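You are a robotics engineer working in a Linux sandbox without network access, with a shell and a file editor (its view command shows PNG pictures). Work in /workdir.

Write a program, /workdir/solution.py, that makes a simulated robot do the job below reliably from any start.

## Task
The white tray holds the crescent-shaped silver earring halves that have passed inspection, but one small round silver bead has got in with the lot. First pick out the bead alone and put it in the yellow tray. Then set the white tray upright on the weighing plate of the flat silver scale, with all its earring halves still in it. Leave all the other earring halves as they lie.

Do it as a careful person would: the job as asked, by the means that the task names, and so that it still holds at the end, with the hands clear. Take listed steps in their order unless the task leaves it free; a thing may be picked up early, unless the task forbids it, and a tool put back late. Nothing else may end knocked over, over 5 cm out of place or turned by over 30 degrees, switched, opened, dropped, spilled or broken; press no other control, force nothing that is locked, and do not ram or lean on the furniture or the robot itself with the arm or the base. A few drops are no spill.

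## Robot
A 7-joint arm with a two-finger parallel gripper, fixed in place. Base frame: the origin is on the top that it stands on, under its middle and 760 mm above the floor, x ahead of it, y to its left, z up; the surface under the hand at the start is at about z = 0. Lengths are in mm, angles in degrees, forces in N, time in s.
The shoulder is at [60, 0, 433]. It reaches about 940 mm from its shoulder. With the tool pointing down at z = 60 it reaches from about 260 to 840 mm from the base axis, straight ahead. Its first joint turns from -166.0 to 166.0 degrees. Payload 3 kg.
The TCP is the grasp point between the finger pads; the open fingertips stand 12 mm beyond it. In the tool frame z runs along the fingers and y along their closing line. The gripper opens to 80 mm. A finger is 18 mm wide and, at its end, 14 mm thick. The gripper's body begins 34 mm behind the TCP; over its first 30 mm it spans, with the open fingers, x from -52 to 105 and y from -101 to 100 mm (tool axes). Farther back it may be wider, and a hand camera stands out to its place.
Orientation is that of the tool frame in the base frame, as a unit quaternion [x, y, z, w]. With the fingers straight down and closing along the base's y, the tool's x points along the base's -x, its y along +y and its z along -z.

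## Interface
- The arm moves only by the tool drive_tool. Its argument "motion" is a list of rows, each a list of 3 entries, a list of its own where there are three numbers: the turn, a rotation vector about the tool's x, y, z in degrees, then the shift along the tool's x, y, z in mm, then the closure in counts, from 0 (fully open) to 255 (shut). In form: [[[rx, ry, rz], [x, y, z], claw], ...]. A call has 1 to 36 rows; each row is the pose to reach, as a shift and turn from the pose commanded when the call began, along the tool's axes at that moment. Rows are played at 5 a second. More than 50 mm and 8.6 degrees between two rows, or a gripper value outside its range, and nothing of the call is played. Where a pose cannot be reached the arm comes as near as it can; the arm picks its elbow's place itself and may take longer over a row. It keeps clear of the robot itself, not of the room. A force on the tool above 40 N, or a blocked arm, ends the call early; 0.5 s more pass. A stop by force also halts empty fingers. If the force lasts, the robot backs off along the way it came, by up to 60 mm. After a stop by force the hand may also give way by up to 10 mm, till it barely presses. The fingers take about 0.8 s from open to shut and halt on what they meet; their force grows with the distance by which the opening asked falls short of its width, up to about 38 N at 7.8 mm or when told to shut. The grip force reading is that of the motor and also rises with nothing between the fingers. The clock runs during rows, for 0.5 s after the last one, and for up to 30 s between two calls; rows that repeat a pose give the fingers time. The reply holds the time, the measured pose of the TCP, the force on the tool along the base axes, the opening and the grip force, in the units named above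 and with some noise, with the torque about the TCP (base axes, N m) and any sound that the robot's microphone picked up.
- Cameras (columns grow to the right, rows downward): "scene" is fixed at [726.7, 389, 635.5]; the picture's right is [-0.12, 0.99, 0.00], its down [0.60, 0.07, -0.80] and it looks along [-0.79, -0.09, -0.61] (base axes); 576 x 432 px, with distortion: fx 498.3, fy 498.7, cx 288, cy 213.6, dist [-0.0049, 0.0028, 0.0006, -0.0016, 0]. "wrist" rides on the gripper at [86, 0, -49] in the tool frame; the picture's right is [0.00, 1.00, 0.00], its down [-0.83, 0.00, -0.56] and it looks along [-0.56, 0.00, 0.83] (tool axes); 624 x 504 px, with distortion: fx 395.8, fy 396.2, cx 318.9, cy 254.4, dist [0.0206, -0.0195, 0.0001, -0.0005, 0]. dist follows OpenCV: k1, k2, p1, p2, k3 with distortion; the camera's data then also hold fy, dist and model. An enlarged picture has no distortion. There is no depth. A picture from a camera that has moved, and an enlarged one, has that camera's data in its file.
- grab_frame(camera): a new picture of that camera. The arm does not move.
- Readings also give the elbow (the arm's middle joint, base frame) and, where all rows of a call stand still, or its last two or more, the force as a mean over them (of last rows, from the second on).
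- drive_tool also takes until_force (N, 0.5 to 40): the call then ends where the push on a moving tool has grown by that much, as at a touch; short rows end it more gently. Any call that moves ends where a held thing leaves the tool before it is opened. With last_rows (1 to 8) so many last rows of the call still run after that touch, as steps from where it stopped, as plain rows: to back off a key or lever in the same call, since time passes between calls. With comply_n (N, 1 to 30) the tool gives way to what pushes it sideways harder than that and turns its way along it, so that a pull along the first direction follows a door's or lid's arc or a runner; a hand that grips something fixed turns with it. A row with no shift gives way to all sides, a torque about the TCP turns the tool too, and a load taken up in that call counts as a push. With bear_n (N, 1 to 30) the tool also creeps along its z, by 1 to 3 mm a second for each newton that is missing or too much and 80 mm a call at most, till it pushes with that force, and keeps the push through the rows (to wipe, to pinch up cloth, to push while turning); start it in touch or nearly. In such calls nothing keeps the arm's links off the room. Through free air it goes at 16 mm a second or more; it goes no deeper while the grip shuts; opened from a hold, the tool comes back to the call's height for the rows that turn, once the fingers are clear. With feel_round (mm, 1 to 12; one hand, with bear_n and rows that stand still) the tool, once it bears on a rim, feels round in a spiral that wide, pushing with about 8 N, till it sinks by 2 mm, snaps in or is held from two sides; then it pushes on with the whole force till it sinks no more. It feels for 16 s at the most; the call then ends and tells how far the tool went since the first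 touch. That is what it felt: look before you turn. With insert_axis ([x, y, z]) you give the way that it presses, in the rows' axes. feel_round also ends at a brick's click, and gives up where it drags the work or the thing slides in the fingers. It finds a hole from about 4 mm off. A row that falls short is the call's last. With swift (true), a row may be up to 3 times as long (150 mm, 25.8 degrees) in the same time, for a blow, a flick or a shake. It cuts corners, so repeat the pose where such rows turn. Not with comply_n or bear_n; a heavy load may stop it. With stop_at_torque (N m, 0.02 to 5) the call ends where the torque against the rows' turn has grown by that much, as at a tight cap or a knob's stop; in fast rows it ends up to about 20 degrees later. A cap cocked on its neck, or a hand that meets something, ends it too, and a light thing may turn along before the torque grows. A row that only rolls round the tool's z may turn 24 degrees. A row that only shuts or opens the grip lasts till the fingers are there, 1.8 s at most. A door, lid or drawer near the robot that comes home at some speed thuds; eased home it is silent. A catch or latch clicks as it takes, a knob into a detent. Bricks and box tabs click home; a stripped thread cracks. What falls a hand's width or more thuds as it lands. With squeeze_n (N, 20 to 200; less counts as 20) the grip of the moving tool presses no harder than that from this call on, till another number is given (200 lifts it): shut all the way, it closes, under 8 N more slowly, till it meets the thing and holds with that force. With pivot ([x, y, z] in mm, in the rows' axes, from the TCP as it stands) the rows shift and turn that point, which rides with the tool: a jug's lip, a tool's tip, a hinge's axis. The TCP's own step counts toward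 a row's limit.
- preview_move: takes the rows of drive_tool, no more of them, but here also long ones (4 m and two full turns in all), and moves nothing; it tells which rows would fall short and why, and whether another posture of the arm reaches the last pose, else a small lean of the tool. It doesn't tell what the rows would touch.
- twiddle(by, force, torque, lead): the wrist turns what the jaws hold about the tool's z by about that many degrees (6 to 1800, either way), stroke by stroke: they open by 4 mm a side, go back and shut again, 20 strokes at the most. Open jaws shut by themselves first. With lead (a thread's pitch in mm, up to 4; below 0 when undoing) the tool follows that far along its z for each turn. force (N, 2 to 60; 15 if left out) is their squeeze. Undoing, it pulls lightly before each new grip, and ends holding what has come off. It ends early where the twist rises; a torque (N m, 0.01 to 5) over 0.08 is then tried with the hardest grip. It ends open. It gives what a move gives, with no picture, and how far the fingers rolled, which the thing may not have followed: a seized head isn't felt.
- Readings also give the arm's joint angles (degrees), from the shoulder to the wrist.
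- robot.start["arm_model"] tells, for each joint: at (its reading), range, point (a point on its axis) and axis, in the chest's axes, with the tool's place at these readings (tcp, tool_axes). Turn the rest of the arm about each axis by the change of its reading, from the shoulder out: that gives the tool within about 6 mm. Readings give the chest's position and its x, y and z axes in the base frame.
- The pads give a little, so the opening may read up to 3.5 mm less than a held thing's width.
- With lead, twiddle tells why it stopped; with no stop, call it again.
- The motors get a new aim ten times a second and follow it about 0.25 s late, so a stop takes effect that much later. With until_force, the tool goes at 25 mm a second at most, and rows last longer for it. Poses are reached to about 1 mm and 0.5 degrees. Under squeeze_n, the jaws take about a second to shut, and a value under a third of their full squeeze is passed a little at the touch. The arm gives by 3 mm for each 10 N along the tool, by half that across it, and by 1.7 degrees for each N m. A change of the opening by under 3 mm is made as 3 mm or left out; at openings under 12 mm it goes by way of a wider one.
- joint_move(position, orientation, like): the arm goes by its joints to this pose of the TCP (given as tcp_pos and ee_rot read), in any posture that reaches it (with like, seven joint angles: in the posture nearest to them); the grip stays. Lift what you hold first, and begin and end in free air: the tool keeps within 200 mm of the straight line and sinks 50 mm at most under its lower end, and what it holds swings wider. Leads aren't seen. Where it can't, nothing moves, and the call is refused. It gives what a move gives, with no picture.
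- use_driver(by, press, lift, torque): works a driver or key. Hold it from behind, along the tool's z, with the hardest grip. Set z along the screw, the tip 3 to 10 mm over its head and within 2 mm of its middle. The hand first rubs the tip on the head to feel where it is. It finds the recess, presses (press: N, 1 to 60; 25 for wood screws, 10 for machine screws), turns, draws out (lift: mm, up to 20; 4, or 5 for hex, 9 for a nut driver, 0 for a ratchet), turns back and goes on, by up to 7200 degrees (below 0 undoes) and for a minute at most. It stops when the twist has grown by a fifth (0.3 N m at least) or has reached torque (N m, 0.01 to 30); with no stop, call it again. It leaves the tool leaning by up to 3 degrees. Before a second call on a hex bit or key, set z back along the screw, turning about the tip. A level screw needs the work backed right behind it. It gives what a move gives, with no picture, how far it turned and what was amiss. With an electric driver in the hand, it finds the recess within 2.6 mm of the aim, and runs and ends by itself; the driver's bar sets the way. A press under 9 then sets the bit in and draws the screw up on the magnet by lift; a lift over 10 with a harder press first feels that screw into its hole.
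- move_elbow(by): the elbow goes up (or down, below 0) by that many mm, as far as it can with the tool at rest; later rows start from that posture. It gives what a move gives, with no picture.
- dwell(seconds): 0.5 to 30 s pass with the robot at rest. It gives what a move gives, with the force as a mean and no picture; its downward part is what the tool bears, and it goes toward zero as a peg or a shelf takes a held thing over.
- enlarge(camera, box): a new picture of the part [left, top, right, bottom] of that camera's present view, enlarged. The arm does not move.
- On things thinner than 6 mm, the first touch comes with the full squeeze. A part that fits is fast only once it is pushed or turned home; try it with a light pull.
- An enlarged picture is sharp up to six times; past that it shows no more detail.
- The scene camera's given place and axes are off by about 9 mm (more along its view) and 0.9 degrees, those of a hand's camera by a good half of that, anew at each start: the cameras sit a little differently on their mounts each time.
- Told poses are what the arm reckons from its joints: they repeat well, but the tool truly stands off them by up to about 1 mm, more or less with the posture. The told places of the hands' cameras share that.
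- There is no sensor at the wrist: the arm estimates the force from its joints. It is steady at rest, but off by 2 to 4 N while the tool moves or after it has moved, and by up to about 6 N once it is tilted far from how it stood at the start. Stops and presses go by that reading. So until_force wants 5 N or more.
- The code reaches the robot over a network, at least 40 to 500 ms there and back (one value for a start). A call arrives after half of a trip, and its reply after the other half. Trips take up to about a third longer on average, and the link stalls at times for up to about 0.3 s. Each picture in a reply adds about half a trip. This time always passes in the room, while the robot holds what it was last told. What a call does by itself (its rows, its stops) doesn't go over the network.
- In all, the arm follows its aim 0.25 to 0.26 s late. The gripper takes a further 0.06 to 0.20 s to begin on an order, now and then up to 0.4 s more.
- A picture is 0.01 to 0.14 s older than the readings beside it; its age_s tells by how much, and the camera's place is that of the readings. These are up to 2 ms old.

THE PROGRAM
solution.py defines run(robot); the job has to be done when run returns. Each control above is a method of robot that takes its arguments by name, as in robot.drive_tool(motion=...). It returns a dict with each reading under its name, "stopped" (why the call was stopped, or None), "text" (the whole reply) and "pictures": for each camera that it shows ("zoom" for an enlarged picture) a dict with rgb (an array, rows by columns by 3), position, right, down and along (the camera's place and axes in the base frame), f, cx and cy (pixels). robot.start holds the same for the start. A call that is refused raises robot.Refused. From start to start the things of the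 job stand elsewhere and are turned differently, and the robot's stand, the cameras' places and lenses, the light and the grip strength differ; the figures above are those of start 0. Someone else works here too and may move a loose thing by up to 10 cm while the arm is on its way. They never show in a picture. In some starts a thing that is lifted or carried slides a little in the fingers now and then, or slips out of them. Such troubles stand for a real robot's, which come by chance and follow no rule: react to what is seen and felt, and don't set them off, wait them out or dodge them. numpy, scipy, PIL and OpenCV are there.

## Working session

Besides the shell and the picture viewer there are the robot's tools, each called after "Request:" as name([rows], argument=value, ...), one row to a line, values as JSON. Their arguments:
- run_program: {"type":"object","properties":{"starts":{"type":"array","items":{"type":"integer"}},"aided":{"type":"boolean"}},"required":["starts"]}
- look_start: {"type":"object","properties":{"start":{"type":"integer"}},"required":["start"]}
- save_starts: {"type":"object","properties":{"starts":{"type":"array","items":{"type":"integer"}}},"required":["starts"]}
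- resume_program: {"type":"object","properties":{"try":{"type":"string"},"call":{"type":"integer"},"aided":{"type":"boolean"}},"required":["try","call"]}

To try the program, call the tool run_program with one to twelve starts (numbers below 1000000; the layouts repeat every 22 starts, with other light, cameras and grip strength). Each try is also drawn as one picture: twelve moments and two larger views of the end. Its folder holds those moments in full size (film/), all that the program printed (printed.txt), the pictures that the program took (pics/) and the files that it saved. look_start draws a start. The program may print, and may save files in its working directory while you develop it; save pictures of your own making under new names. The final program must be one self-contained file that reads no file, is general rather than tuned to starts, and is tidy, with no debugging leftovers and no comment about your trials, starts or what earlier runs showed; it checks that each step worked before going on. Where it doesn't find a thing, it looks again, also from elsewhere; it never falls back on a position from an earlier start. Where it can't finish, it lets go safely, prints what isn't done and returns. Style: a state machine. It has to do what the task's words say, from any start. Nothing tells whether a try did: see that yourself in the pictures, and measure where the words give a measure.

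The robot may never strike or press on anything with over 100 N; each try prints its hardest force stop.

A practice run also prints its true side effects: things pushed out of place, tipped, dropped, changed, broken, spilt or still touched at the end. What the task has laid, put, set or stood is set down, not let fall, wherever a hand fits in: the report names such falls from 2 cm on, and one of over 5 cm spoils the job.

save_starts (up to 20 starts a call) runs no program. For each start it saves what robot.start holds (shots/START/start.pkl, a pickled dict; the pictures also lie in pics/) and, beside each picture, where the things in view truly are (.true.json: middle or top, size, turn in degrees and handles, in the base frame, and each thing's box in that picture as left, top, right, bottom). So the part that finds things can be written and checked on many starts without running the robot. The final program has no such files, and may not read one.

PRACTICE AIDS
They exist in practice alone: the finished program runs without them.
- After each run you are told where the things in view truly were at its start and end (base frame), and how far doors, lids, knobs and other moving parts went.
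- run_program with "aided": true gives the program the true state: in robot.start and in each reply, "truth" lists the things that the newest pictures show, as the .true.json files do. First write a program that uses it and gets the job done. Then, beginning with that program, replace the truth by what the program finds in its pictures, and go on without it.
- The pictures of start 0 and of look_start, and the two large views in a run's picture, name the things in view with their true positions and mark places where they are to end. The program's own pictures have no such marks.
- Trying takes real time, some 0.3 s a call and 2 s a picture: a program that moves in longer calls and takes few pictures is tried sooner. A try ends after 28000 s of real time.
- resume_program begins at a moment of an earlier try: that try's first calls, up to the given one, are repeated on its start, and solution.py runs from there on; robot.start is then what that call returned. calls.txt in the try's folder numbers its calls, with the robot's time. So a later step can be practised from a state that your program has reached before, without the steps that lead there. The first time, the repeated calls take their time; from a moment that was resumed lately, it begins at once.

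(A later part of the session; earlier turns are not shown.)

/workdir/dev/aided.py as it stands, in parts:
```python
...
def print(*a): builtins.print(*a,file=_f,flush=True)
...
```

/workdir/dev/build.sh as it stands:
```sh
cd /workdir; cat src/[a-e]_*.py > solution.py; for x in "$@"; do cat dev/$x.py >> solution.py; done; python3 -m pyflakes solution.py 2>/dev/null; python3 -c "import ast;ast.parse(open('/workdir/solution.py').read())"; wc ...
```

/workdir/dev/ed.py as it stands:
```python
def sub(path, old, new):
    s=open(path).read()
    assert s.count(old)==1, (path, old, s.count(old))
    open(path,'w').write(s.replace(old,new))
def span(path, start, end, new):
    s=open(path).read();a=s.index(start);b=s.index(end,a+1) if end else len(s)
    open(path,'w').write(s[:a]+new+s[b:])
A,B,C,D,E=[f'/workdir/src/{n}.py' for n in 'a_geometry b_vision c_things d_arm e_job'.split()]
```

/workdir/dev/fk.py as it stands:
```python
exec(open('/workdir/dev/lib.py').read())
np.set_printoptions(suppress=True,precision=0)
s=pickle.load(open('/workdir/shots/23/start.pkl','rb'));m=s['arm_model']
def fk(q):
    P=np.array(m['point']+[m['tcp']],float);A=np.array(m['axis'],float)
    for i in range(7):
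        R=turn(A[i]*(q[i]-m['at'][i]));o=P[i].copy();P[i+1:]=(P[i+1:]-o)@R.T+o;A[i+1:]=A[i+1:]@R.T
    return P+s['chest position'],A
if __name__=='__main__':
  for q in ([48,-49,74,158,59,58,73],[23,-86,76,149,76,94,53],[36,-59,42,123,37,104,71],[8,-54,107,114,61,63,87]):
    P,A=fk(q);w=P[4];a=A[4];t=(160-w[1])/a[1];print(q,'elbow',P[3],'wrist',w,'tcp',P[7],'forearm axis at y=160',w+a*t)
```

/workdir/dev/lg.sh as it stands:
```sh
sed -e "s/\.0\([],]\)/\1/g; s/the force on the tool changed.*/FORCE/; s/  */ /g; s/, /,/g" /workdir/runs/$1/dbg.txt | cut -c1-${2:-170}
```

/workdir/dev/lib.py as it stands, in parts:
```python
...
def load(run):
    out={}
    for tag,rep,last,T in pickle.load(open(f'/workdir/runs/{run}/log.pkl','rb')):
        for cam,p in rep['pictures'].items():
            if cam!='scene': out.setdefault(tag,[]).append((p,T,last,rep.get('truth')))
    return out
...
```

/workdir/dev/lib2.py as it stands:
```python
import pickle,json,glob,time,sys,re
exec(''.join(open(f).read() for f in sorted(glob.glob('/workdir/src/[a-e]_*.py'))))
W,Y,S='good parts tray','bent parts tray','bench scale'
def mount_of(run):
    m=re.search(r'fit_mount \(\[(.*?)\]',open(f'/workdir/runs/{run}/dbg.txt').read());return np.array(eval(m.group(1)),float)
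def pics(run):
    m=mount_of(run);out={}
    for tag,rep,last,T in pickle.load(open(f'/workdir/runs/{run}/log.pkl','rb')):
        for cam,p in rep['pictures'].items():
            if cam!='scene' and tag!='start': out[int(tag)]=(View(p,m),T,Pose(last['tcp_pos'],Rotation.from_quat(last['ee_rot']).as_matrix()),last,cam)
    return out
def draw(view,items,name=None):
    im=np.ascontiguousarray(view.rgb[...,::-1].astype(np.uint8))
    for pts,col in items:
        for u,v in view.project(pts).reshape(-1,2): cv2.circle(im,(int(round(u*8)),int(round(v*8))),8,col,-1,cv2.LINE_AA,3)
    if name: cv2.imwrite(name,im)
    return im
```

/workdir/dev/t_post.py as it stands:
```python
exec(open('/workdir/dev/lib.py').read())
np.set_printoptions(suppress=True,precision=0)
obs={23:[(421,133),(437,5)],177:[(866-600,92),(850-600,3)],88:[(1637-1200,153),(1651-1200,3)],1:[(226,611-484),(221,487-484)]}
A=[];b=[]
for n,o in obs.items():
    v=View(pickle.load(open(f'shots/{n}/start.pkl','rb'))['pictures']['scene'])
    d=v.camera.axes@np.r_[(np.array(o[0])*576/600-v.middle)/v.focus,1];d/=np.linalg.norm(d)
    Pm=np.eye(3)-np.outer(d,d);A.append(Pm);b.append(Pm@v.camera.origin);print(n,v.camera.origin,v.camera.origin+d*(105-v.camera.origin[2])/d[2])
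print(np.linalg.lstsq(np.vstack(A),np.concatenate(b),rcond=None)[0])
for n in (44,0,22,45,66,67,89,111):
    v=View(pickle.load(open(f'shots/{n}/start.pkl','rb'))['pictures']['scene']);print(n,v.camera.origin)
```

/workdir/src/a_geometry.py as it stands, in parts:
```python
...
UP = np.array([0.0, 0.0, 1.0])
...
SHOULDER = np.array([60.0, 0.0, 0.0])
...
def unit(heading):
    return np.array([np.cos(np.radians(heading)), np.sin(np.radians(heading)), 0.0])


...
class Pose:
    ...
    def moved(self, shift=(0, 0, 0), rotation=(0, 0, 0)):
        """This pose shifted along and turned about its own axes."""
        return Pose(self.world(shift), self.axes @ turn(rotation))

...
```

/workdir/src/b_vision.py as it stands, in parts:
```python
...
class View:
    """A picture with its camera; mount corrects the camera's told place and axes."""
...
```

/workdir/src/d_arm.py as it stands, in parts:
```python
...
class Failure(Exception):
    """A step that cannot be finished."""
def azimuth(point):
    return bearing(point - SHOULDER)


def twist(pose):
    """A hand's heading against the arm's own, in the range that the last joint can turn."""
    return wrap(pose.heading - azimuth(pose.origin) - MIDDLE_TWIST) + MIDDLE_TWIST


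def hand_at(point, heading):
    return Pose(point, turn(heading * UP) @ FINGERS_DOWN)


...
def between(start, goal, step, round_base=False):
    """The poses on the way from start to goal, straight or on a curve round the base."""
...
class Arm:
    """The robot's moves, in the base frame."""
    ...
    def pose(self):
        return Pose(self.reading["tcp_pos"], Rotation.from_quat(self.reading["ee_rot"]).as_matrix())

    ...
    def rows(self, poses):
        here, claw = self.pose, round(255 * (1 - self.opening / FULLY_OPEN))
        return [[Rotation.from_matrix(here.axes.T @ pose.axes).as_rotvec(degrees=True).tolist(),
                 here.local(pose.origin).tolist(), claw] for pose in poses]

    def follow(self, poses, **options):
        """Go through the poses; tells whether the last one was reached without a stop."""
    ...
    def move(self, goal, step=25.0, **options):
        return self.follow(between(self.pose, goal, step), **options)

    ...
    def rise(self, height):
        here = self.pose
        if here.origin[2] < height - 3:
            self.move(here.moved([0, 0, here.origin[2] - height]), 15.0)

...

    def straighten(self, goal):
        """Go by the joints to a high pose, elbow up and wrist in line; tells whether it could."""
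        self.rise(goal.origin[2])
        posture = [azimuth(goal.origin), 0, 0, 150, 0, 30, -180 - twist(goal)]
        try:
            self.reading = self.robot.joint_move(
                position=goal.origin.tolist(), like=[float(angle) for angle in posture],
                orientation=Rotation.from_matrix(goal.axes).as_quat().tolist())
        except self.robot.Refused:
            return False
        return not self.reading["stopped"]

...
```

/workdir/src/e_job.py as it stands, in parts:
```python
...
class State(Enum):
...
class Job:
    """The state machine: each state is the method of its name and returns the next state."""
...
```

```bash
cd /workdir && for r in 023_start23 024_start23 027_start23 028_start23 028_start177; do echo "== $r"; cut -c1-190 runs/$r/ev.txt | sed 's/\.0\([],]\)/\1/g; s/, /,/g' | head -24; done; sh dev/lg.sh 032_start177 120 | grep -vE "pic|find_by" | head -22; python3 dev/t_post.py | head -5; python3 dev/fk.py
```

```text
== 023_start23
start 0.0 [-91,323.2,281.8] 180 [48,-49,74,158,59,58,73] [-147,-114,657.8] None
shift 0.8 [-90.4,323.4,310.4] -180 [51,-51,68,157,55,62,75] [-142.9,-129,654] None
shift 3.0 [-43.6,374.4,310.1] -180 [23,-86,76,149,76,94,53] [-259.9,-50.1,474.1] None
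elbow 4.0 [-43.8,374.2,310.1] 180 [23,-86,76,149,76,94,53] [-259.9,-50.9,473.7] None
refused it found no way there; nothing moved
refused it found no way there; nothing moved
refused it found no way there; nothing moved
== 024_start23
start 0.0 [-91,323.2,281.8] 180 [48,-49,74,158,59,58,73] [-147,-114,657.8] None
elbow40 0.9 [-90.9,323.2,281.8] 180 [48,-49,74,158,59,58,73] [-147,-114,657.8] None
{'stopped': None,'out of reach,approached as far as the arm can': 'row 1','pictures': {}}
elbow100 1.9 [-90.9,323.2,281.8] 180 [48,-49,74,158,59,58,73] [-147,-114,657.8] None
{'stopped': None,'out of reach,approached as far as the arm can': 'row 1','pictures': {}}
elbow100 2.9 [-90.9,323.2,281.8] 180 [48,-49,74,158,59,58,73] [-147,-114,657.8] None
{'stopped': None,'out of reach,approached as far as the arm can': 'row 1','pictures': {}}
shift 4.2 [-90.4,323.1,400] 180 [49,-63,57,151,49,80,74] [-163,-150.9,618.1] None
elbow100 5.2 [-90.7,323.1,400] 180 [49,-63,57,151,49,80,74] [-163,-150.9,618.1] None
{'stopped': None,'out of reach,approached as far as the arm can': 'row 1','pictures': {}}
refused it found no way there; nothing moved
shift 6.6 [-90.7,323.4,500.5] -180 [44,-65,48,139,42,94,74] [-170.1,-140.1,618] None
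elbow100 7.6 [-90.9,323.2,500] 180 [44,-65,48,139,42,94,74] [-170.1,-140.1,618] None
{'stopped': None,'out of reach,approached as far as the arm can': 'row 1','pictures': {}}
refused it found no way there; nothing moved
shift 9.1 [-90.9,323.2,600.6] 180 [40,-60,41,124,37,105,74] [-163,-114.9,642.1] None
elbow100 10.1 [-90.7,323.6,600] 180 [40,-60,41,124,37,105,74] [-162.8,-115,643] None
{'stopped': None,'out of reach,approached as far as the arm can': 'row 1','pictures': {}}
refused it found no way there; nothing moved
shift 11.2 [-71.2,343.4,600.1] -180 [36,-59,43,123,37,104,71] [-165.7,-92.8,649] None
elbow100 12.1 [-71.2,343,600] 180 [36,-59,42,123,37,104,71] [-165.9,-94.1,649] None
{'stopped': None,'out of reach,approached as far as the arm can': 'row 1','pictures': {}}
refused it found no way there; nothing moved
shift 13.2 [-71.2,343,600] 180 [36,-59,42,123,37,104,71] [-165.9,-94.1,649] None
== 027_start23
start 0.0 [-91,323.2,281.8] 180 [48,-49,74,158,59,58,73] [-147,-114,657.8] None []
mv [0,0,np.float64(48.19999999999999)] 0 3.0 [-90.6,323.4,330] 180 [51,-55,66,156,54,67,75] [-147.9,-138,643] None []
pv [200,0,0] 0 would fall short: row 4,5,6,7,8 (row 4: the arm would meet the robot's body; short by 25.0 mm and 0.0 degrees; another posture of the arm reaches the last pose)
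pv [-200,0,0] 0 would fall short: row 1,2,3,4,5,6,7,8 (row 1: the arm would meet the robot's body; short by 25.0 mm and 0.0 degrees; another posture of the arm reaches the last pose
pv [0,200,0] 0 every row is in reach
pv [0,-200,0] 0 would fall short: row 1,2,3,4,5,6,7,8 (row 1: the arm would meet the robot's body; short by 25.0 mm and 0.0 degrees; no clear posture reaches the last pose from here
pv [0,0,0] 90 every row is in reach
pv [0,0,0] -90 would fall short: row 6,7,8 (row 6: joint 2,7 at its end (1 is at the shoulder); short by 2.0 mm and 8.0 degrees; another posture of the arm reaches the last pose)
refused [-91. 323. 330.] 180 True it found no way there; nothing moved
mv [0,0,0] 90 7.4 [-91,323.3,329.8] -90 [51,-55,66,156,54,67,-16] [-149.9,-138.1,641.1] None []
elbow200 8.4 [-91,323.4,329.8] -90 [51,-55,66,156,54,67,-16] [-149.9,-138.1,641.1] None [('out of reach,approached as far as the arm can','row 1')]
elbow200 9.4 [-91,323.4,329.8] -90 [51,-55,66,156,54,67,-16] [-149.9,-138.1,641.1] None [('out of reach,approached as far as the arm can','row 1')]
refused [-91. 323. 330.] -90 True it found no way there; nothing moved
refused [ 68. 485. 330.] 89 True it found no way there; nothing moved
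refused [ 68. 485. 330.] 89 False it found no way there; nothing moved
elbow200 10.9 [-91,323.4,329.8] -90 [51,-55,66,156,54,67,-16] [-149.9,-138.1,641.1] None [('out of reach,approached as far as the arm can','row 1')]
== 028_start23
start 0.0 [-91,323.2,281.8] 180 [48,-49,74,158,59,58,73] [-147,-114,657.8] None []
mv [0,0,np.float64(138.2)] 0 3.0 [-90.5,323.3,420.4] 180 [49,-63,55,149,47,83,74] [-159.9,-152,621] None []
mv [-85.83433965 184.38699009  -0.4       ] 0 6.4 [-176.2,507.3,419.6] 180 [10,-62,80,112,60,88,76] [-220.9,31.9,596.1] None []
elbow200 7.5 [-176.3,507.3,419.5] -180 [11,-60,80,112,58,87,77] [-215.9,30.1,604.7] None [('out of reach,approached as far as the arm can','row 1')]
mv [-192.44944563 -147.05853532    0.5       ] 25 10.6 [-369.5,360.7,420.6] -155 [35,-61,80,112,59,88,76] [-205.9,-88.9,599.9] None []
elbow200 12.2 [-369,361.2,420.4] -155 [39,-26,92,115,29,67,94] [-103.8,-27,714] None [('out of reach,approached as far as the arm can','row 1')]
refused [ 68. 485. 420.] 89 True it found no way there; nothing moved
mv [-111.82358287 -215.90770078   -0.4       ] 25 15.5 [-481.1,144.8,419.4] -130 [65,-28,92,116,30,67,94] [-77.9,-98.8,712] None []
elbow200 16.8 [-480.8,145.1,419.3] -130 [60,-11,102,117,12,61,106] [-49,-27,740] None [('out of reach,approached as far as the arm can','row 1')]
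refused [ 68. 485. 420.] 89 True it found no way there; nothing moved
mv [ -10.75580351 -241.98238032    0.7       ] 25 20.1 [-491.2,-96.9,420.3] -105 [78,-7,110,117,8,61,109] [-30,-51.1,743.1] None []
elbow200 21.1 [-491,-97.6,420.2] -105 [78,-8,110,117,8,61,109] [-29.9,-52.2,743.2] None [('out of reach,approached as far as the arm can','row 1')]
refused [ 68. 485. 420.] 89 True it found no way there; nothing moved
mv [ 9.20649435e+01 -2.23302811e+02 -2.00000000e-01] 25 24.3 [-398.6,-321,420.7] -80 [94,-5,119,117,5,61,111] [-6,-75,743.9] None []
elbow200 25.3 [-398.7,-320.8,420.7] -80 [94,-5,119,117,5,61,111] [-6,-75,743.9] None [('out of reach,approached as far as the arm can','row 1')]
refused [ 68. 485. 420.] 89 True it found no way there; nothing moved
mv [ 178.38297253 -163.99105201   -0.7       ] 25 28.6 [-220.4,-485.2,420.7] -55 [108,-4,131,117,4,61,112] [25,-93,744] None []
elbow200 29.6 [-220.7,-484.9,420.5] -55 [108,-4,131,117,4,61,112] [25.1,-92,744] None [('out of reach,approached as far as the arm can','row 1')]
jm 37.9 [68.2,484.6,420] 89 [91,-10,-2,132,0,58,-180] [62.1,26,758.9] None []
== 028_start177
start 0.0 [-271.8,489.9,252.7] -180 [8,-54,107,114,61,63,87] [-219.9,37.9,598] None []
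mv [0,0,np.float64(167.3)] 0 3.1 [-271.4,489.5,420.3] -180 [16,-48,90,107,49,79,92] [-187.1,17.2,646] None []
mv [ 17.45282613 -25.77899334  -0.3       ] 0 6.4 [-254,463.7,419.9] -180 [22,-47,85,114,48,78,91] [-181.1,-10.1,653.1] None []
elbow200 7.5 [-254,463.8,419.8] -180 [22,-47,85,113,48,78,91] [-181.1,-10.1,653.1] None [('out of reach,approached as far as the arm can','row 1')]
mv [-166.50973416 -176.20584955    0.2       ] 25 10.8 [-420.2,287.5,420.5] -155 [47,-49,84,113,50,79,90] [-157.8,-114.9,647] None []
elbow200 12.6 [-420,288.2,419.9] -155 [47,-16,98,116,18,62,111] [-65,-15.2,733.9] None [('out of reach,approached as far as the arm can','row 1')]
refused [ 68. 485. 420.] 89 True it found no way there; nothing moved
mv [-7.70322538e+01 -2.30623371e+02  1.00000000e-01] 25 16.3 [-497.9,57,420.7] -130 [74,-26,92,115,28,66,105] [-58.8,-113.1,716.2] None []
elbow200 17.9 [-497.2,57.7,420.7] -130 [62,-8,110,117,8,61,118] [-41,-25.2,743] None [('out of reach,approached as far as the arm can','row 1')]
refused [ 68. 485. 420.] 89 True it found no way there; nothing moved
mv [  28.02439572 -240.92985519   -0.7       ] 25 21.5 [-469.1,-183.7,421.1] -105 [99,-26,92,116,28,66,104] [0.9,-153,716] None []
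elbow200 23.0 [-469.5,-183.5,420.6] -105 [90,-9,107,117,9,61,117] [-18.9,-71.1,741.9] None [('out of reach,approached as far as the arm can','row 1')]
refused [ 68. 485. 420.] 89 True it found no way there; nothing moved
mv [ 127.34031203 -206.20191861   -0.6       ] 25 26.5 [-342.1,-390.4,421.3] -80 [124,-24,93,116,26,65,106] [64,-154,720.9] None []
elbow200 27.9 [-342.5,-390,421.3] -80 [120,-12,101,116,14,62,114] [31,-112.1,738.1] None [('out of reach,approached as far as the arm can','row 1')]
refused [ 68. 485. 420.] 89 True it found no way there; nothing moved
mv [ 202.7146906  -133.14991174   -1.3       ] 25 31.5 [-139.6,-523.2,419.8] -55 [149,-27,92,115,30,67,103] [143.2,-146.8,712] None []
elbow200 32.9 [-140,-523.5,419.4] -55 [142,-11,104,116,12,62,115] [74.1,-112,739] None [('out of reach,approached as far as the arm can','row 1')]
jm 43.9 [67.8,484.9,420.1] 89 [91,-10,-2,132,0,58,-179] [61.9,26.8,759] None []
 3.3 drive 5 [-271.2,490.1,310.4] -180 [12,-51,101,113,56,68,90] Fz -0.4 w 80.0 
 3.3 joint_move REFUSED it found no way there; nothing moved
 6.4 drive 9 [-271.2,489.3,419.8] -180 [15,-48,90,107,49,79,92] Fz -1.4 w 80.0 
 7.8 drive 3 [-253.8,464.2,420] -180 [22,-47,85,113,48,78,91] Fz -0.3 w 80.0 
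 9.1 move_ 0 [-253.9,464.3,420] -180 [22,-47,85,113,48,78,91] Fz -0.1 w 80.0 [('out of reach,approached as far as the ar
 9.1 joint_move REFUSED it found no way there; nothing moved
 12.4 drive 11 [-419.9,287.8,420.2] -155 [47,-49,84,113,50,79,90] Fz -1.3 w 80.0 
 14.2 move_ 0 [-420.1,287.8,420.3] -155 [47,-16,97,116,18,62,111] Fz -0.4 w 80.0 [('out of reach,approached as far as th
 14.2 joint_move REFUSED it found no way there; nothing moved
 17.6 drive 11 [-496.4,56.9,420.6] -130 [74,-25,93,116,28,66,104] Fz -0.5 w 80.0 
 18.9 move_ 0 [-495.9,58.1,420.5] -130 [72,-16,97,116,18,63,111] Fz -0.2 w 80.0 [('out of reach,approached as far as the
 18.9 joint_move REFUSED it found no way there; nothing moved
 22.3 drive 11 [-470,-183.5,420.4] -105 [99,-26,92,116,29,66,104] Fz 0.5 w 80.0 
 23.8 move_ 0 [-470,-183.1,420.5] -105 [89,-8,108,117,9,61,117] Fz -0.6 w 80.0 [('out of reach,approached as far as the 
 23.8 joint_move REFUSED it found no way there; nothing moved
 27.1 drive 11 [-342.6,-389.9,421] -80 [124,-26,92,115,28,66,104] Fz -0.4 w 80.0 
 28.7 move_ 0 [-343,-389.4,420.9] -80 [114,-8,107,117,9,61,117] Fz -0.6 w 80.0 [('out of reach,approached as far as the 
 28.7 joint_move REFUSED it found no way there; nothing moved
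 32.1 drive 11 [-140.2,-522.9,420.7] -55 [148,-22,94,116,25,65,106] Fz -0.3 w 80.0 
 33.5 move_ 0 [-140.2,-522.9,420.8] -55 [144,-12,102,116,14,62,114] Fz 0.8 w 80.0 [('out of reach,approached as far as t
 42.1 joint 0 [125.7,456.4,310] 62 [83,-4,-2,143,0,41,-160] Fz -0.4 w 80.0 
 42.1 spot_tray (P(58.8,319.3,3.0 h92.7 t0.0) [136]) 
23 [299. 811. 683.] [-185.  147.  105.]
177 [420. 562. 816.] [-152.  171.  105.]
88 [200. 879. 589.] [-196.  164.  105.]
1 [750. 310. 637.] [-169.  162.  105.]
[-181.  159.  100.]
[48, -49, 74, 158, 59, 58, 73] elbow [-149. -113.  658.] wrist [-115.  241.  490.] tcp [-90. 325. 283.] forearm axis at y=160 [-140.  160.  543.]
[23, -86, 76, 149, 76, 94, 53] elbow [-260.  -49.  475.] wrist [-95. 304. 520.] tcp [-43. 374. 312.] forearm axis at y=160 [-203.  160.  508.]
[36, -59, 42, 123, 37, 104, 71] elbow [-166.  -96.  648.] wrist [-100.  256.  810.] tcp [-73. 342. 604.] forearm axis at y=160 [-132.  160.  784.]
[8, -54, 107, 114, 61, 63, 87] elbow [-218.   41.  599.] wrist [-270.  405.  461.] tcp [-267.  492.  254.] forearm axis at y=160 [-284.  160.  586.]
```

```bash
cd /workdir && cat dev/lookup.py | cut -c1-220; ls runs/025_start1 runs/025_start1/* runs/026* runs/022* runs/029* | head -60; ls shots/23 shots/23/pics
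```

```text
import builtins
_f=open('dbg.txt','w')
def print(*a): builtins.print(*a,file=_f,flush=True)
def run(robot):
    a=Arm(robot)
    def to(p,R):
        p0,R0=a.p,a.R;rv=Rot.from_matrix(R0.T@R).as_rotvec(degrees=True);d=R0.T@(p-p0)
        n=int(max(np.linalg.norm(rv)/8,np.linalg.norm(d)/40))+1
        r=a.note(robot.drive_tool(motion=[[(rv*k/n).tolist(),(d*k/n).tolist(),0] for k in range(1,n+1)]),'m');print(r['text'][:600])
    def aim(p,t,roll):
        z=np.array(t,float)-p;z/=np.linalg.norm(z);x=np.cross(Z,z);x/=np.linalg.norm(x)
        R=np.stack([x,np.cross(z,x),z],1)@Rot.from_euler('z',roll,degrees=True).as_matrix()@Rot.from_euler('y',34,degrees=True).as_matrix()
        return R
    p=np.array([200,450,520.])
    to(p,a.R)
    to(p,aim(p,(-180,160,450),90));a.shot('a')
    to(p,aim(p,(-180,160,750),90));a.shot('b')
    a.save()
runs/025_start1/film.png
runs/025_start1/log.pkl
runs/025_start1/printed.txt
runs/025_start1/solution.py

runs/025_start1:
film.png
log.pkl
printed.txt
solution.py

runs/026_start1:
calls.txt
dbg.txt
film.png
log.pkl
printed.txt
solution.py

runs/029_start2:
calls.txt
dbg.txt
film.png
log.pkl
printed.txt
solution.py

runs/029_start4:
calls.txt
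dbg.txt
film
film.png
log.pkl
printed.txt
solution.py
shots/23:
pics
start.pkl

shots/23/pics:
000_scene.json
000_scene.png
000_scene.true.json
000_wrist.json
000_wrist.png
000_wrist.true.jsonls: cannot access 'runs/022*': No such file or directory
```

```bash
cd /workdir && python3 - <<'EOF'
import pickle,cv2,numpy as np
log=pickle.load(open('runs/026_start1/log.pkl','rb'))
ims=[]
for e in log:
    rep=e[1]
    for cam,p in rep.get('pictures',{}).items():
        if cam=='wrist' and e[0]!='start':
            ims.append(np.ascontiguousarray(p['rgb'][...,::-1]));print(e[0],np.round(p['position']),np.round(p['along'],2),np.round(p['down'],2))
cv2.imwrite('/tmp/a.png',np.hstack(ims[:2]))
EOF
```

```text
a [265. 500. 576.] [-0.79 -0.6  -0.15] [ 0.12  0.09 -0.99]
b [280. 510. 521.] [-0.72 -0.55  0.43] [-0.34 -0.26 -0.9 ]
```

View /tmp/a.png

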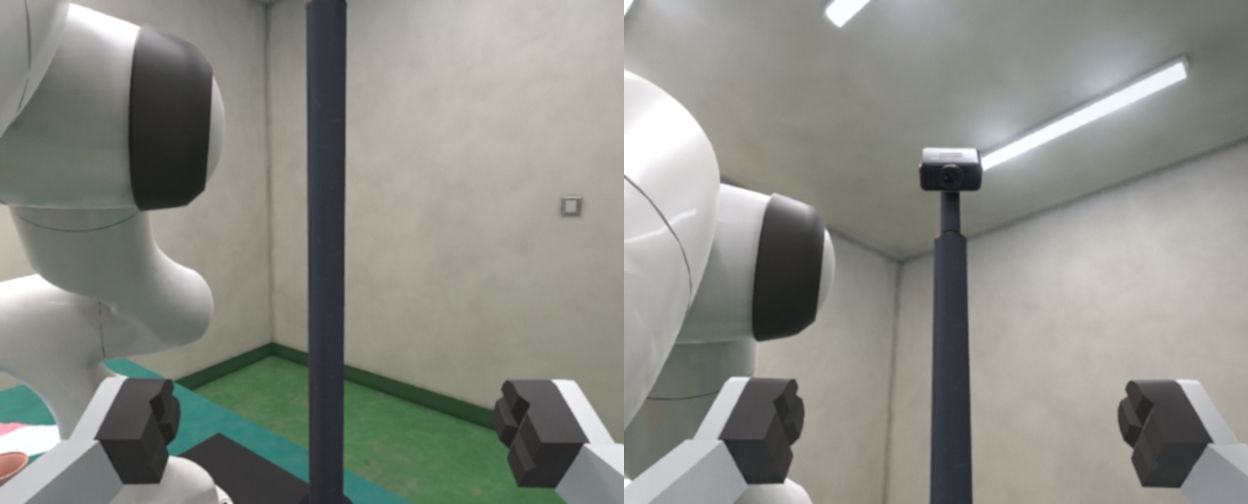

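```bash
cd /workdir && python3 - <<'EOF'
import cv2,numpy as np
ims=[cv2.imread(f'shots/{n}/pics/000_{c}.png') for n,c in((23,'scene'),(177,'scene'),(88,'scene'))]
cv2.imwrite('/tmp/a.png',np.hstack([i[:300,200:] for i in ims]))
EOF
python3 - <<'EOF'
import pickle
d=pickle.load(open('/workdir/shots/23/start.pkl','rb'))
print(d.keys());print(d['text'][:1500])
EOF
```

```text
dict_keys(['stopped', 'text', 'time_s', 'tcp_pos', 'ee_rot', 'contact_force', 'ft_torque', 'width', 'grip_force', 'joint angles', 'elbow', 'chest position', 'chest axes', 'pictures', 'arm_model'])
time_s: 0.0
tcp_pos: [-91.0, 323.2, 281.8]
ee_rot: [0.0, 1.0, 0.0, 0.0]
contact_force: [0.0, 0.0, 0.0]
ft_torque: [0.0, 0.0, 0.0]
width: 80.1
grip_force: 0.0
joint angles: [48.4, -48.8, 74.1, 158.2, 58.9, 57.7, 73.4]
elbow: [-147.0, -114.0, 657.8]
chest position: [-0.1, -0.0, 433.0]
chest axes: [[1.0, 0.0004, 0.0], [-0.0004, 1.0, 0.0], [0.0, 0.0, 1.0]]
```

View /tmp/a.png

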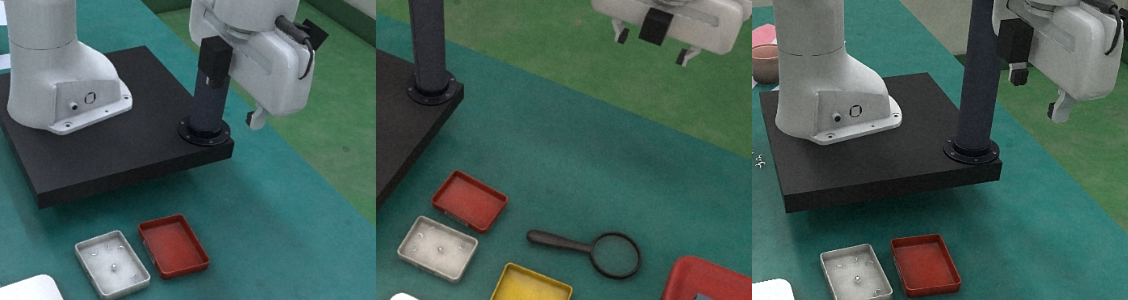

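```bash
cd /workdir && cat > /tmp/t.py <<'EOF'
exec(open('/workdir/dev/lib2.py').read())
ims=[]
for n in (23,88,0):
    d=pickle.load(open(f'/workdir/shots/{n}/start.pkl','rb'));v=View(d['pictures']['scene'])
    line=lambda x,y:np.array([[x,y,z] for z in range(100,600,12)],float)
    g=np.array([[x,y,100] for x in range(-200,201,50) for y in range(-200,201,50)],float)
    ims.append(draw(v,[(line(60,0),(0,0,255)),(line(-175,163),(0,255,0)),(g,(255,255,0)),(np.array([d['tcp_pos']]),(255,0,255))])[:300])
    print(v.camera.origin)
cv2.imwrite('/tmp/a.png',np.hstack(ims))
EOF
python3 /tmp/t.py
```

```text
[298.6 811.3 683.2]
[200.1 879.3 589.1]
[726.7 389.  635.5]
```

View /tmp/a.png

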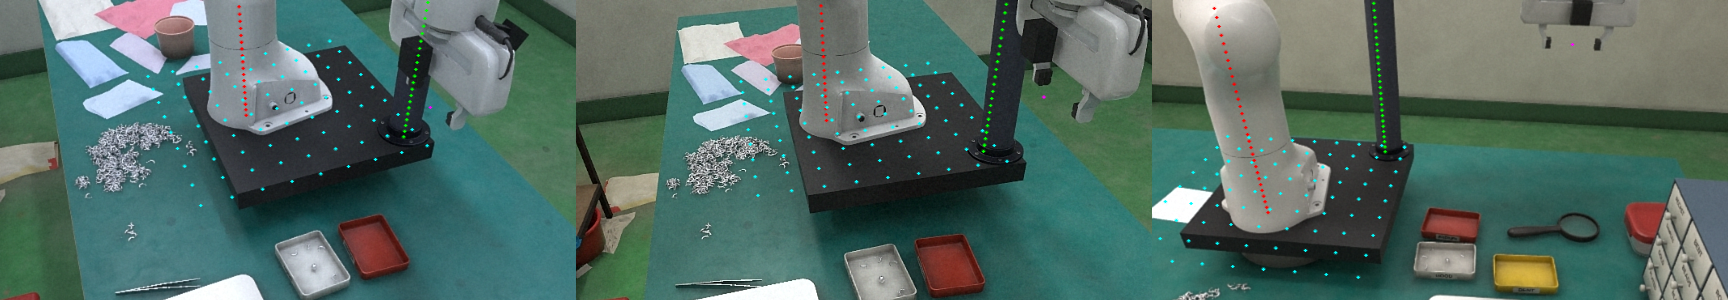

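```bash
cd /workdir && cat > dev/probe.py <<'EOF'

def run(robot):
    import re
    f=open('ev.txt','w')
    def ev(*a): print(*a,file=f,flush=True)
    a=Arm(robot)
    for r,z in ((560,420),(400,420),(560,150),(400,650),(300,750)):
        g=hand_at(SHOULDER+r*unit(80)+z*UP,80-90)
        ok=a.straighten(g) 
        ev('at',r,z,ok,np.round(a.reading['joint angles']).astype(int).tolist())
        poses=[hand_at(SHOULDER+r*unit(az)+z*UP,az-90) for az in range(84,200,4)]
        t=robot.preview_move(motion=a.rows(poses))['text']
        m=re.search(r'row (\d+)',t)
        ev('   first bad az',80+4*int(m.group(1)) if m else None,t[t.find('('):][:200])
        if z==420:
            for p in poses:
                ok=a.move(p)
                if azimuth(p.origin)>110: ev('      ',round(azimuth(p.origin)),ok,np.round(a.reading['joint angles']).astype(int).tolist(),a.reading['elbow'],a.reading['contact_force'])
                if not ok or azimuth(p.origin)>150: break
            a.follow(between(a.pose,g,35.0,round_base=True))
EOF
sh dev/build.sh probe
```

```text
1165 solution.py
```

Request:
run_program(starts=[1], aided=true)

```text
start 1: the program ran to its end; ended at 76 s after 44 calls; force stops 0; side effects: none; picture: runs/039_start1/film.png
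truly, at the start (base frame, mm): silver bead middle [62.0, 318.0, 9.0], turned 90.0 degrees; bent parts tray middle [68.0, 484.0, 10.0], turned -85.0 degrees; good parts tray middle [65.0, 315.0, 10.0], turned 93.0 degrees; bench scale pan top [247.0, 384.0, 18.0], turned 92.0 degrees; recast drawer middle [105.0, 742.0, 178.0], slid to 0.0 (shut 0.0, open 105.0); samples drawer middle [105.0, 742.0, 126.0], slid to 0.0 (shut 0.0, open 105.0); bent drawer middle [200.0, 742.0, 178.0], slid to 0.0 (shut 0.0, open 105.0); silver bead middle [216.0, 709.0, 121.0], turned 90.0 degrees; parts shovel middle [179.0, 579.0, 7.0], turned 22.0 degrees; magnifying glass middle [-55.0, 520.0, 9.0], turned 105.0 degrees; set-aside earring half middle [39.0, 346.0, 5.0], turned -50.0 degrees; beads drawer middle [200.0, 742.0, 126.0], slid to 0.0 (shut 0.0, open 105.0); gold drawer middle [105.0, 742.0, 74.0], slid to 0.0 (shut 0.0, open 105.0); small parts chest middle [200.0, 746.0, 108.0], turned 0.0 degrees; black drawer middle [200.0, 742.0, 74.0], slid to 0.0 (shut 0.0, open 105.0); rose drawer middle [295.0, 742.0, 178.0], slid to 0.0 (shut 0.0, open 105.0)
truly, at the end (base frame, mm): silver bead middle [62.0, 318.0, 9.0], turned 90.0 degrees; bent parts tray middle [68.0, 484.0, 10.0], turned -85.0 degrees; good parts tray middle [65.0, 315.0, 10.0], turned 93.0 degrees; bench scale pan top [247.0, 384.0, 18.0], turned 92.0 degrees
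truly, parts that move: recast drawer slides from 0 (shut) to 105 (open) mm: 0 at the start, 0 to 0 on the way, 0 at the end; samples drawer slides from 0 (shut) to 105 (open) mm: 0 at the start, 0 to 0 on the way, 0 at the end; bent drawer slides from 0 (shut) to 105 (open) mm: 0 at the start, 0 to 0 on the way, 0 at the end; beads drawer slides from 0 (shut) to 105 (open) mm: 0 at the start, 0 to 0 on the way, 0 at the end; gold drawer slides from 0 (shut) to 105 (open) mm: 0 at the start, 0 to 0 on the way, 0 at the end; black drawer slides from 0 (shut) to 105 (open) mm: 0 at the start, 0 to 0 on the way, 0 at the end; rose drawer slides from 0 (shut) to 105 (open) mm: 0 at the start, 0 to 0 on the way, 0 at the end; rings drawer slides from 0 (shut) to 105 (open) mm: 0 at the start, 0 to 0 on the way, 0 at the end
```

```bash
cd /workdir && cat runs/039_start1/ev.txt
```

```text
at 560 420 True [80, 3, 0, 117, 0, 61, -90]
   first bad az 184 (row 26: the arm would meet the robot's body; short by 20.0 mm and 2.0 degrees; another posture of the arm reaches the last pose)
       112 True [93, 3, 20, 117, -1, 60, -89] [28.0, 91.1, 744.9] [-0.8, 0.8, 1.7]
       116 True [94, 3, 22, 117, -1, 61, -90] [22.0, 89.9, 745.1] [0.9, -0.4, 0.0]
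       120 True [96, 3, 24, 117, -1, 61, -89] [17.2, 87.1, 745.0] [-1.8, 0.9, -0.7]
       124 True [66, 5, 59, 117, -6, 60, -86] [22.9, 92.9, 744.0] [0.2, 1.7, -0.6]
       128 True [54, 11, 77, 117, -12, 62, -82] [41.0, 109.9, 740.0] [1.3, -1.2, 1.1]
       132 True [54, 18, 83, 116, -20, 63, -76] [55.1, 132.9, 730.9] [-0.8, -0.9, -0.5]
       136 True [56, 24, 87, 116, -27, 65, -72] [65.1, 155.8, 719.9] [0.4, 0.4, 2.0]
       140 True [60, 31, 90, 115, -33, 68, -67] [68.9, 182.0, 704.1] [0.4, -0.9, 0.1]
       144 True [65, 39, 92, 114, -41, 73, -62] [68.0, 212.0, 681.9] [0.1, -0.4, 1.4]
       148 True [70, 45, 95, 114, -47, 77, -58] [59.0, 234.8, 660.2] [-1.1, 1.4, 0.4]
       152 True [74, 51, 97, 113, -51, 80, -56] [46.0, 252.1, 640.1] [1.5, -0.6, 0.2]
at 400 420 True [78, -25, 2, 146, 1, 59, -91]
   first bad az 120 (row 10: the arm would meet the robot's body; short by 19.0 mm and 3.0 degrees; another posture of the arm reaches the last pose)
       112 True [109, -25, 3, 146, 2, 59, -91] [75.0, -58.0, 753.9] [-0.8, -0.4, 1.7]
       116 True [144, -28, -26, 146, -14, 60, -79] [147.1, -19.1, 746.9] [0.0, -0.9, 0.0]
       120 False [161, -33, -40, 145, -23, 63, -71] [189.1, 11.8, 733.0] [-0.6, -0.5, -0.7]
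at 560 150 True [79, 30, 1, 124, -2, 26, -89]
   first bad az 188 (row 27: the arm would meet the robot's body; short by 28.0 mm and 3.0 degrees; another posture of the arm reaches the last pose)
at 400 650 True [78, -27, 2, 113, 0, 93, -91]
   first bad az 112 (row 8: the arm would meet the robot's body; short by 9.0 mm and 1.0 degrees; another posture of the arm reaches the last pose)
at 300 750 True [78, -35, 1, 104, 0, 111, -91]
   first bad az 112 (row 8: the arm would meet the robot's body; short by 11.0 mm and 2.0 degrees; another posture of the arm reaches the last pose)
```

```bash
cd /workdir && python3 - <<'EOF'
exec(open('/workdir/dev/ed.py').read())
span(D,'    def straighten(self, goal):',None,'''    def by_joints(self, goal, posture):
        """Go to a pose in the posture nearest to the given one; tells whether it could."""
        try:
            self.reading = self.robot.joint_move(
                position=goal.origin.tolist(), like=[float(angle) for angle in posture],
                orientation=Rotation.from_matrix(goal.axes).as_quat().tolist())
        except self.robot.Refused:
            return False
        return not self.reading["stopped"]

    def straighten(self, goal):
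        """Go to a high pose with the elbow up and the wrist in line; tells whether it could."""
        self.rise(goal.origin[2])
        return self.by_joints(goal, [azimuth(goal.origin), 0, 0, 150, 0, 30, -180 - twist(goal)])

    def stand_up(self, toward):
        """Stand upright toward an azimuth, the hand above the mast; tells whether it could."""
        hand = hand_at(SHOULDER + 285 * unit(toward) + 1180 * UP, toward - 90)
        first = np.clip(toward, -150, 150)
        return self.by_joints(hand.moved(rotation=[80, 0, 0]),
                              [first, -25, toward - first, 55, 0, 70, -90])

    def unfold(self, goal):
        """Go to a high pose from whatever posture the arm is in.

        An arm that is hooked behind the robot's mast is led clear of it and then over it.
        """
        start, end = azimuth(self.pose.origin), azimuth(goal.origin)
        for toward in start + np.sign(start - end) * np.arange(0, 150, 25):
            if self.straighten(goal):
                return
            self.rise(420)
            self.move(hand_at(SHOULDER + 560 * unit(toward) + 420 * UP,
                              self.pose.heading + toward - azimuth(self.pose.origin)))
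            if self.reading["stopped"]:
                break
            self.reading = self.robot.move_elbow(by=200)
            if self.stand_up(toward) and self.stand_up(end) and self.move(goal, 40.0):
                return
        raise Failure("the arm finds no way to the trays")
''')
EOF
cat > dev/only_unfold.py <<'EOF'

Job.calibrate=lambda s: State.DONE
EOF
sh dev/build.sh wrap only_unfold
```

```text
1208 solution.py
```

Request:
run_program(starts=[23,177], aided=true)

```text
start 23: the program ran to its end; ended at 22 s after 11 calls; force stops 0; side effects: none; picture: runs/040_start23/film.png
truly, at the start (base frame, mm): silver bead middle [62.0, 318.0, 9.0], turned 90.0 degrees; bent parts tray middle [68.0, 484.0, 10.0], turned -85.0 degrees; good parts tray middle [65.0, 315.0, 10.0], turned 93.0 degrees; bench scale pan top [247.0, 384.0, 18.0], turned 92.0 degrees; broken parts tray middle [-40.0, 315.0, 10.0], turned 86.0 degrees; set-aside earring half middle [38.0, 346.0, 5.0], turned -50.0 degrees; set-aside earring half middle [57.0, 275.0, 5.0], turned 160.0 degrees; set-aside earring half middle [80.0, 278.0, 5.0], turned 90.0 degrees; magnifying glass middle [-55.0, 520.0, 9.0], turned 105.0 degrees
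truly, at the end (base frame, mm): silver bead middle [62.0, 318.0, 9.0], turned 90.0 degrees; bent parts tray middle [68.0, 484.0, 10.0], turned -85.0 degrees; good parts tray middle [65.0, 315.0, 10.0], turned 93.0 degrees; bench scale pan top [247.0, 384.0, 18.0], turned 92.0 degrees; set-aside earring half middle [38.0, 346.0, 5.0], turned -50.0 degrees; parts shovel middle [179.0, 579.0, 7.0], turned 22.0 degrees; bench scale middle [265.0, 385.0, 9.0], turned 92.0 degrees; set-aside earring half middle [80.0, 278.0, 5.0], turned 90.0 degrees; set-aside earring half middle [36.0, 287.0, 5.0], turned -120.0 degrees; set-aside earring half middle [57.0, 275.0, 5.0], turned 160.0 degrees; magnifying glass middle [-55.0, 520.0, 9.0], turned 105.0 degrees; broken parts tray middle [-40.0, 315.0, 10.0], turned 86.0 degrees; bench scale tare button middle [349.0, 443.0, 19.0], slid to -0.0 (shut 0.0, open 2.0); steel weighing dish middle [325.0, 530.0, 15.0], turned 90.0 degrees; small parts chest middle [200.0, 746.0, 108.0], turned 0.0 degrees; tweezers leaf middle [301.0, 269.0, 4.0], turned to -0.0 degrees (shut 0.0, open 6.0)
truly, parts that move: bench scale tare button slides from 0 (shut) to 2 (open) mm: -0 at the start, -0 to -0 on the way, -0 at the end; black drawer slides from 0 (shut) to 105 (open) mm: 0 at the start, 0 to 0 on the way, 0 at the end; rings drawer slides from 0 (shut) to 105 (open) mm: 0 at the start, 0 to 0 on the way, 0 at the end; tweezers leaf turns from 0 (shut) to 6 (open) degrees: -0 at the start, -0 to -0 on the way, -0 at the end
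Not done: the bead is not in the yellow tray; the white tray is not on the scale.

start 177: the program ran to its end; ended at 23 s after 11 calls; force stops 0; side effects: none; picture: runs/040_start177/film.png
truly, at the start (base frame, mm): silver bead middle [62.0, 318.0, 9.0], turned 90.0 degrees; bent parts tray middle [68.0, 484.0, 10.0], turned -85.0 degrees; good parts tray middle [65.0, 315.0, 10.0], turned 93.0 degrees; bench scale pan top [247.0, 384.0, 18.0], turned 92.0 degrees; magnifying glass middle [-55.0, 520.0, 9.0], turned 105.0 degrees; broken parts tray middle [-40.0, 315.0, 10.0], turned 86.0 degrees; lid middle [-45.0, 730.0, 51.0], turned 94.0 degrees; packing box middle [-45.0, 730.0, 26.0], turned 94.0 degrees
truly, at the end (base frame, mm): silver bead middle [62.0, 318.0, 9.0], turned 90.0 degrees; bent parts tray middle [68.0, 484.0, 10.0], turned -85.0 degrees; good parts tray middle [65.0, 315.0, 10.0], turned 93.0 degrees; bench scale pan top [247.0, 384.0, 18.0], turned 92.0 degrees; recast drawer middle [105.0, 742.0, 178.0], slid to 0.0 (shut 0.0, open 105.0); bent drawer middle [200.0, 742.0, 178.0], slid to 0.0 (shut 0.0, open 105.0); parts shovel middle [179.0, 579.0, 7.0], turned 22.0 degrees; set-aside earring half middle [38.0, 346.0, 5.0], turned -50.0 degrees; bench scale middle [265.0, 385.0, 9.0], turned 92.0 degrees; samples drawer middle [105.0, 742.0, 126.0], slid to 0.0 (shut 0.0, open 105.0); beads drawer middle [200.0, 742.0, 126.0], slid to 0.0 (shut 0.0, open 105.0); set-aside earring half middle [80.0, 278.0, 5.0], turned 90.0 degrees; set-aside earring half middle [57.0, 275.0, 5.0], turned 160.0 degrees; set-aside earring half middle [36.0, 287.0, 5.0], turned -120.0 degrees; steel weighing dish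 middle [325.0, 530.0, 15.0], turned 90.0 degrees; magnifying glass middle [-55.0, 520.0, 9.0], turned 105.0 degrees
truly, parts that move: recast drawer slides from 0 (shut) to 105 (open) mm: 0 at the start, 0 to 0 on the way, 0 at the end; bent drawer slides from 0 (shut) to 105 (open) mm: 0 at the start, 0 to 0 on the way, 0 at the end; samples drawer slides from 0 (shut) to 105 (open) mm: 0 at the start, 0 to 0 on the way, 0 at the end; beads drawer slides from 0 (shut) to 105 (open) mm: 0 at the start, 0 to 0 on the way, 0 at the end; gold drawer slides from 0 (shut) to 105 (open) mm: 0 at the start, 0 to 0 on the way, 0 at the end
Not done: the bead is not in the yellow tray; the white tray is not on the scale.
```

```bash
cd /workdir && for s in 23 177; do sh dev/lg.sh 040_start$s 100 | grep -vE " pic|find_by"; done
```

```text
 2.4 drive 3 [-90.6,323.2,310.3] -180 [51,-51,68,157,55,62,75] Fz -0.6 w 80.1 
 2.4 joint_move REFUSED it found no way there; nothing moved
 5.0 drive 9 [-90.5,323,420.1] 180 [49,-63,55,149,47,83,74] Fz -1.6 w 80.1 
 8.0 drive 10 [-177.3,508.2,419.5] 180 [10,-62,79,112,60,89,76] Fz -1.3 w 80.1 
 9.1 move_ 0 [-177.4,507.8,419.4] -180 [11,-60,80,112,59,87,77] Fz 0.3 w 80.1 [('out of reach,approa
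 13.9 joint 0 [-60.4,258.2,1179.5] 25 [111,-24,1,55,3,70,-91] Fz 2.9 w 80.1 
 15.6 joint 0 [91.4,282.8,1180.1] -7 [82,-24,0,54,2,70,-90] Fz 2.0 w 80.1 
 21.1 drive 24 [112,447.4,309.5] 64 [106,-6,-22,145,-4,41,-158] Fz 0.3 w 80.1 
 21.1 spot_tray (P(61.7,309.9,0.4 h93.0 t0.0) [124]) 
 21.1 survey State.CALIBRATE [1.9s]
 3.0 drive 5 [-271.2,490.1,310.4] -180 [12,-51,101,113,56,68,90] Fz -0.6 w 80.0 
 3.0 joint_move REFUSED it found no way there; nothing moved
 6.0 drive 9 [-271,489.5,419.8] -180 [15,-48,90,107,49,79,92] Fz -1.2 w 80.0 
 7.4 drive 3 [-254,463.5,419.8] -180 [22,-47,85,114,48,78,91] Fz -1.6 w 80.0 
 8.6 move_ 0 [-254,463.7,419.8] -180 [22,-47,85,113,48,78,91] Fz -1.6 w 80.0 [('out of reach,approac
 13.9 joint 0 [-99.6,235.9,1180.3] 34 [120,-24,1,54,4,70,-91] Fz -0.5 w 80.0 
 16.2 joint 0 [100.6,281.8,1180.1] -8 [80,-24,0,54,1,70,-90] Fz 0.5 w 80.0 
 21.9 drive 24 [127.3,453.9,309.5] 62 [104,-5,-23,144,-3,41,-158] Fz -0.6 w 80.0 
 21.9 spot_tray (P(58.7,319.3,3.1 h92.7 t0.0) [136]) 
 21.9 survey State.CALIBRATE [1.8s]
```

```bash
cd /workdir && sh dev/build.sh wrap
```

```text
1206 solution.py
```

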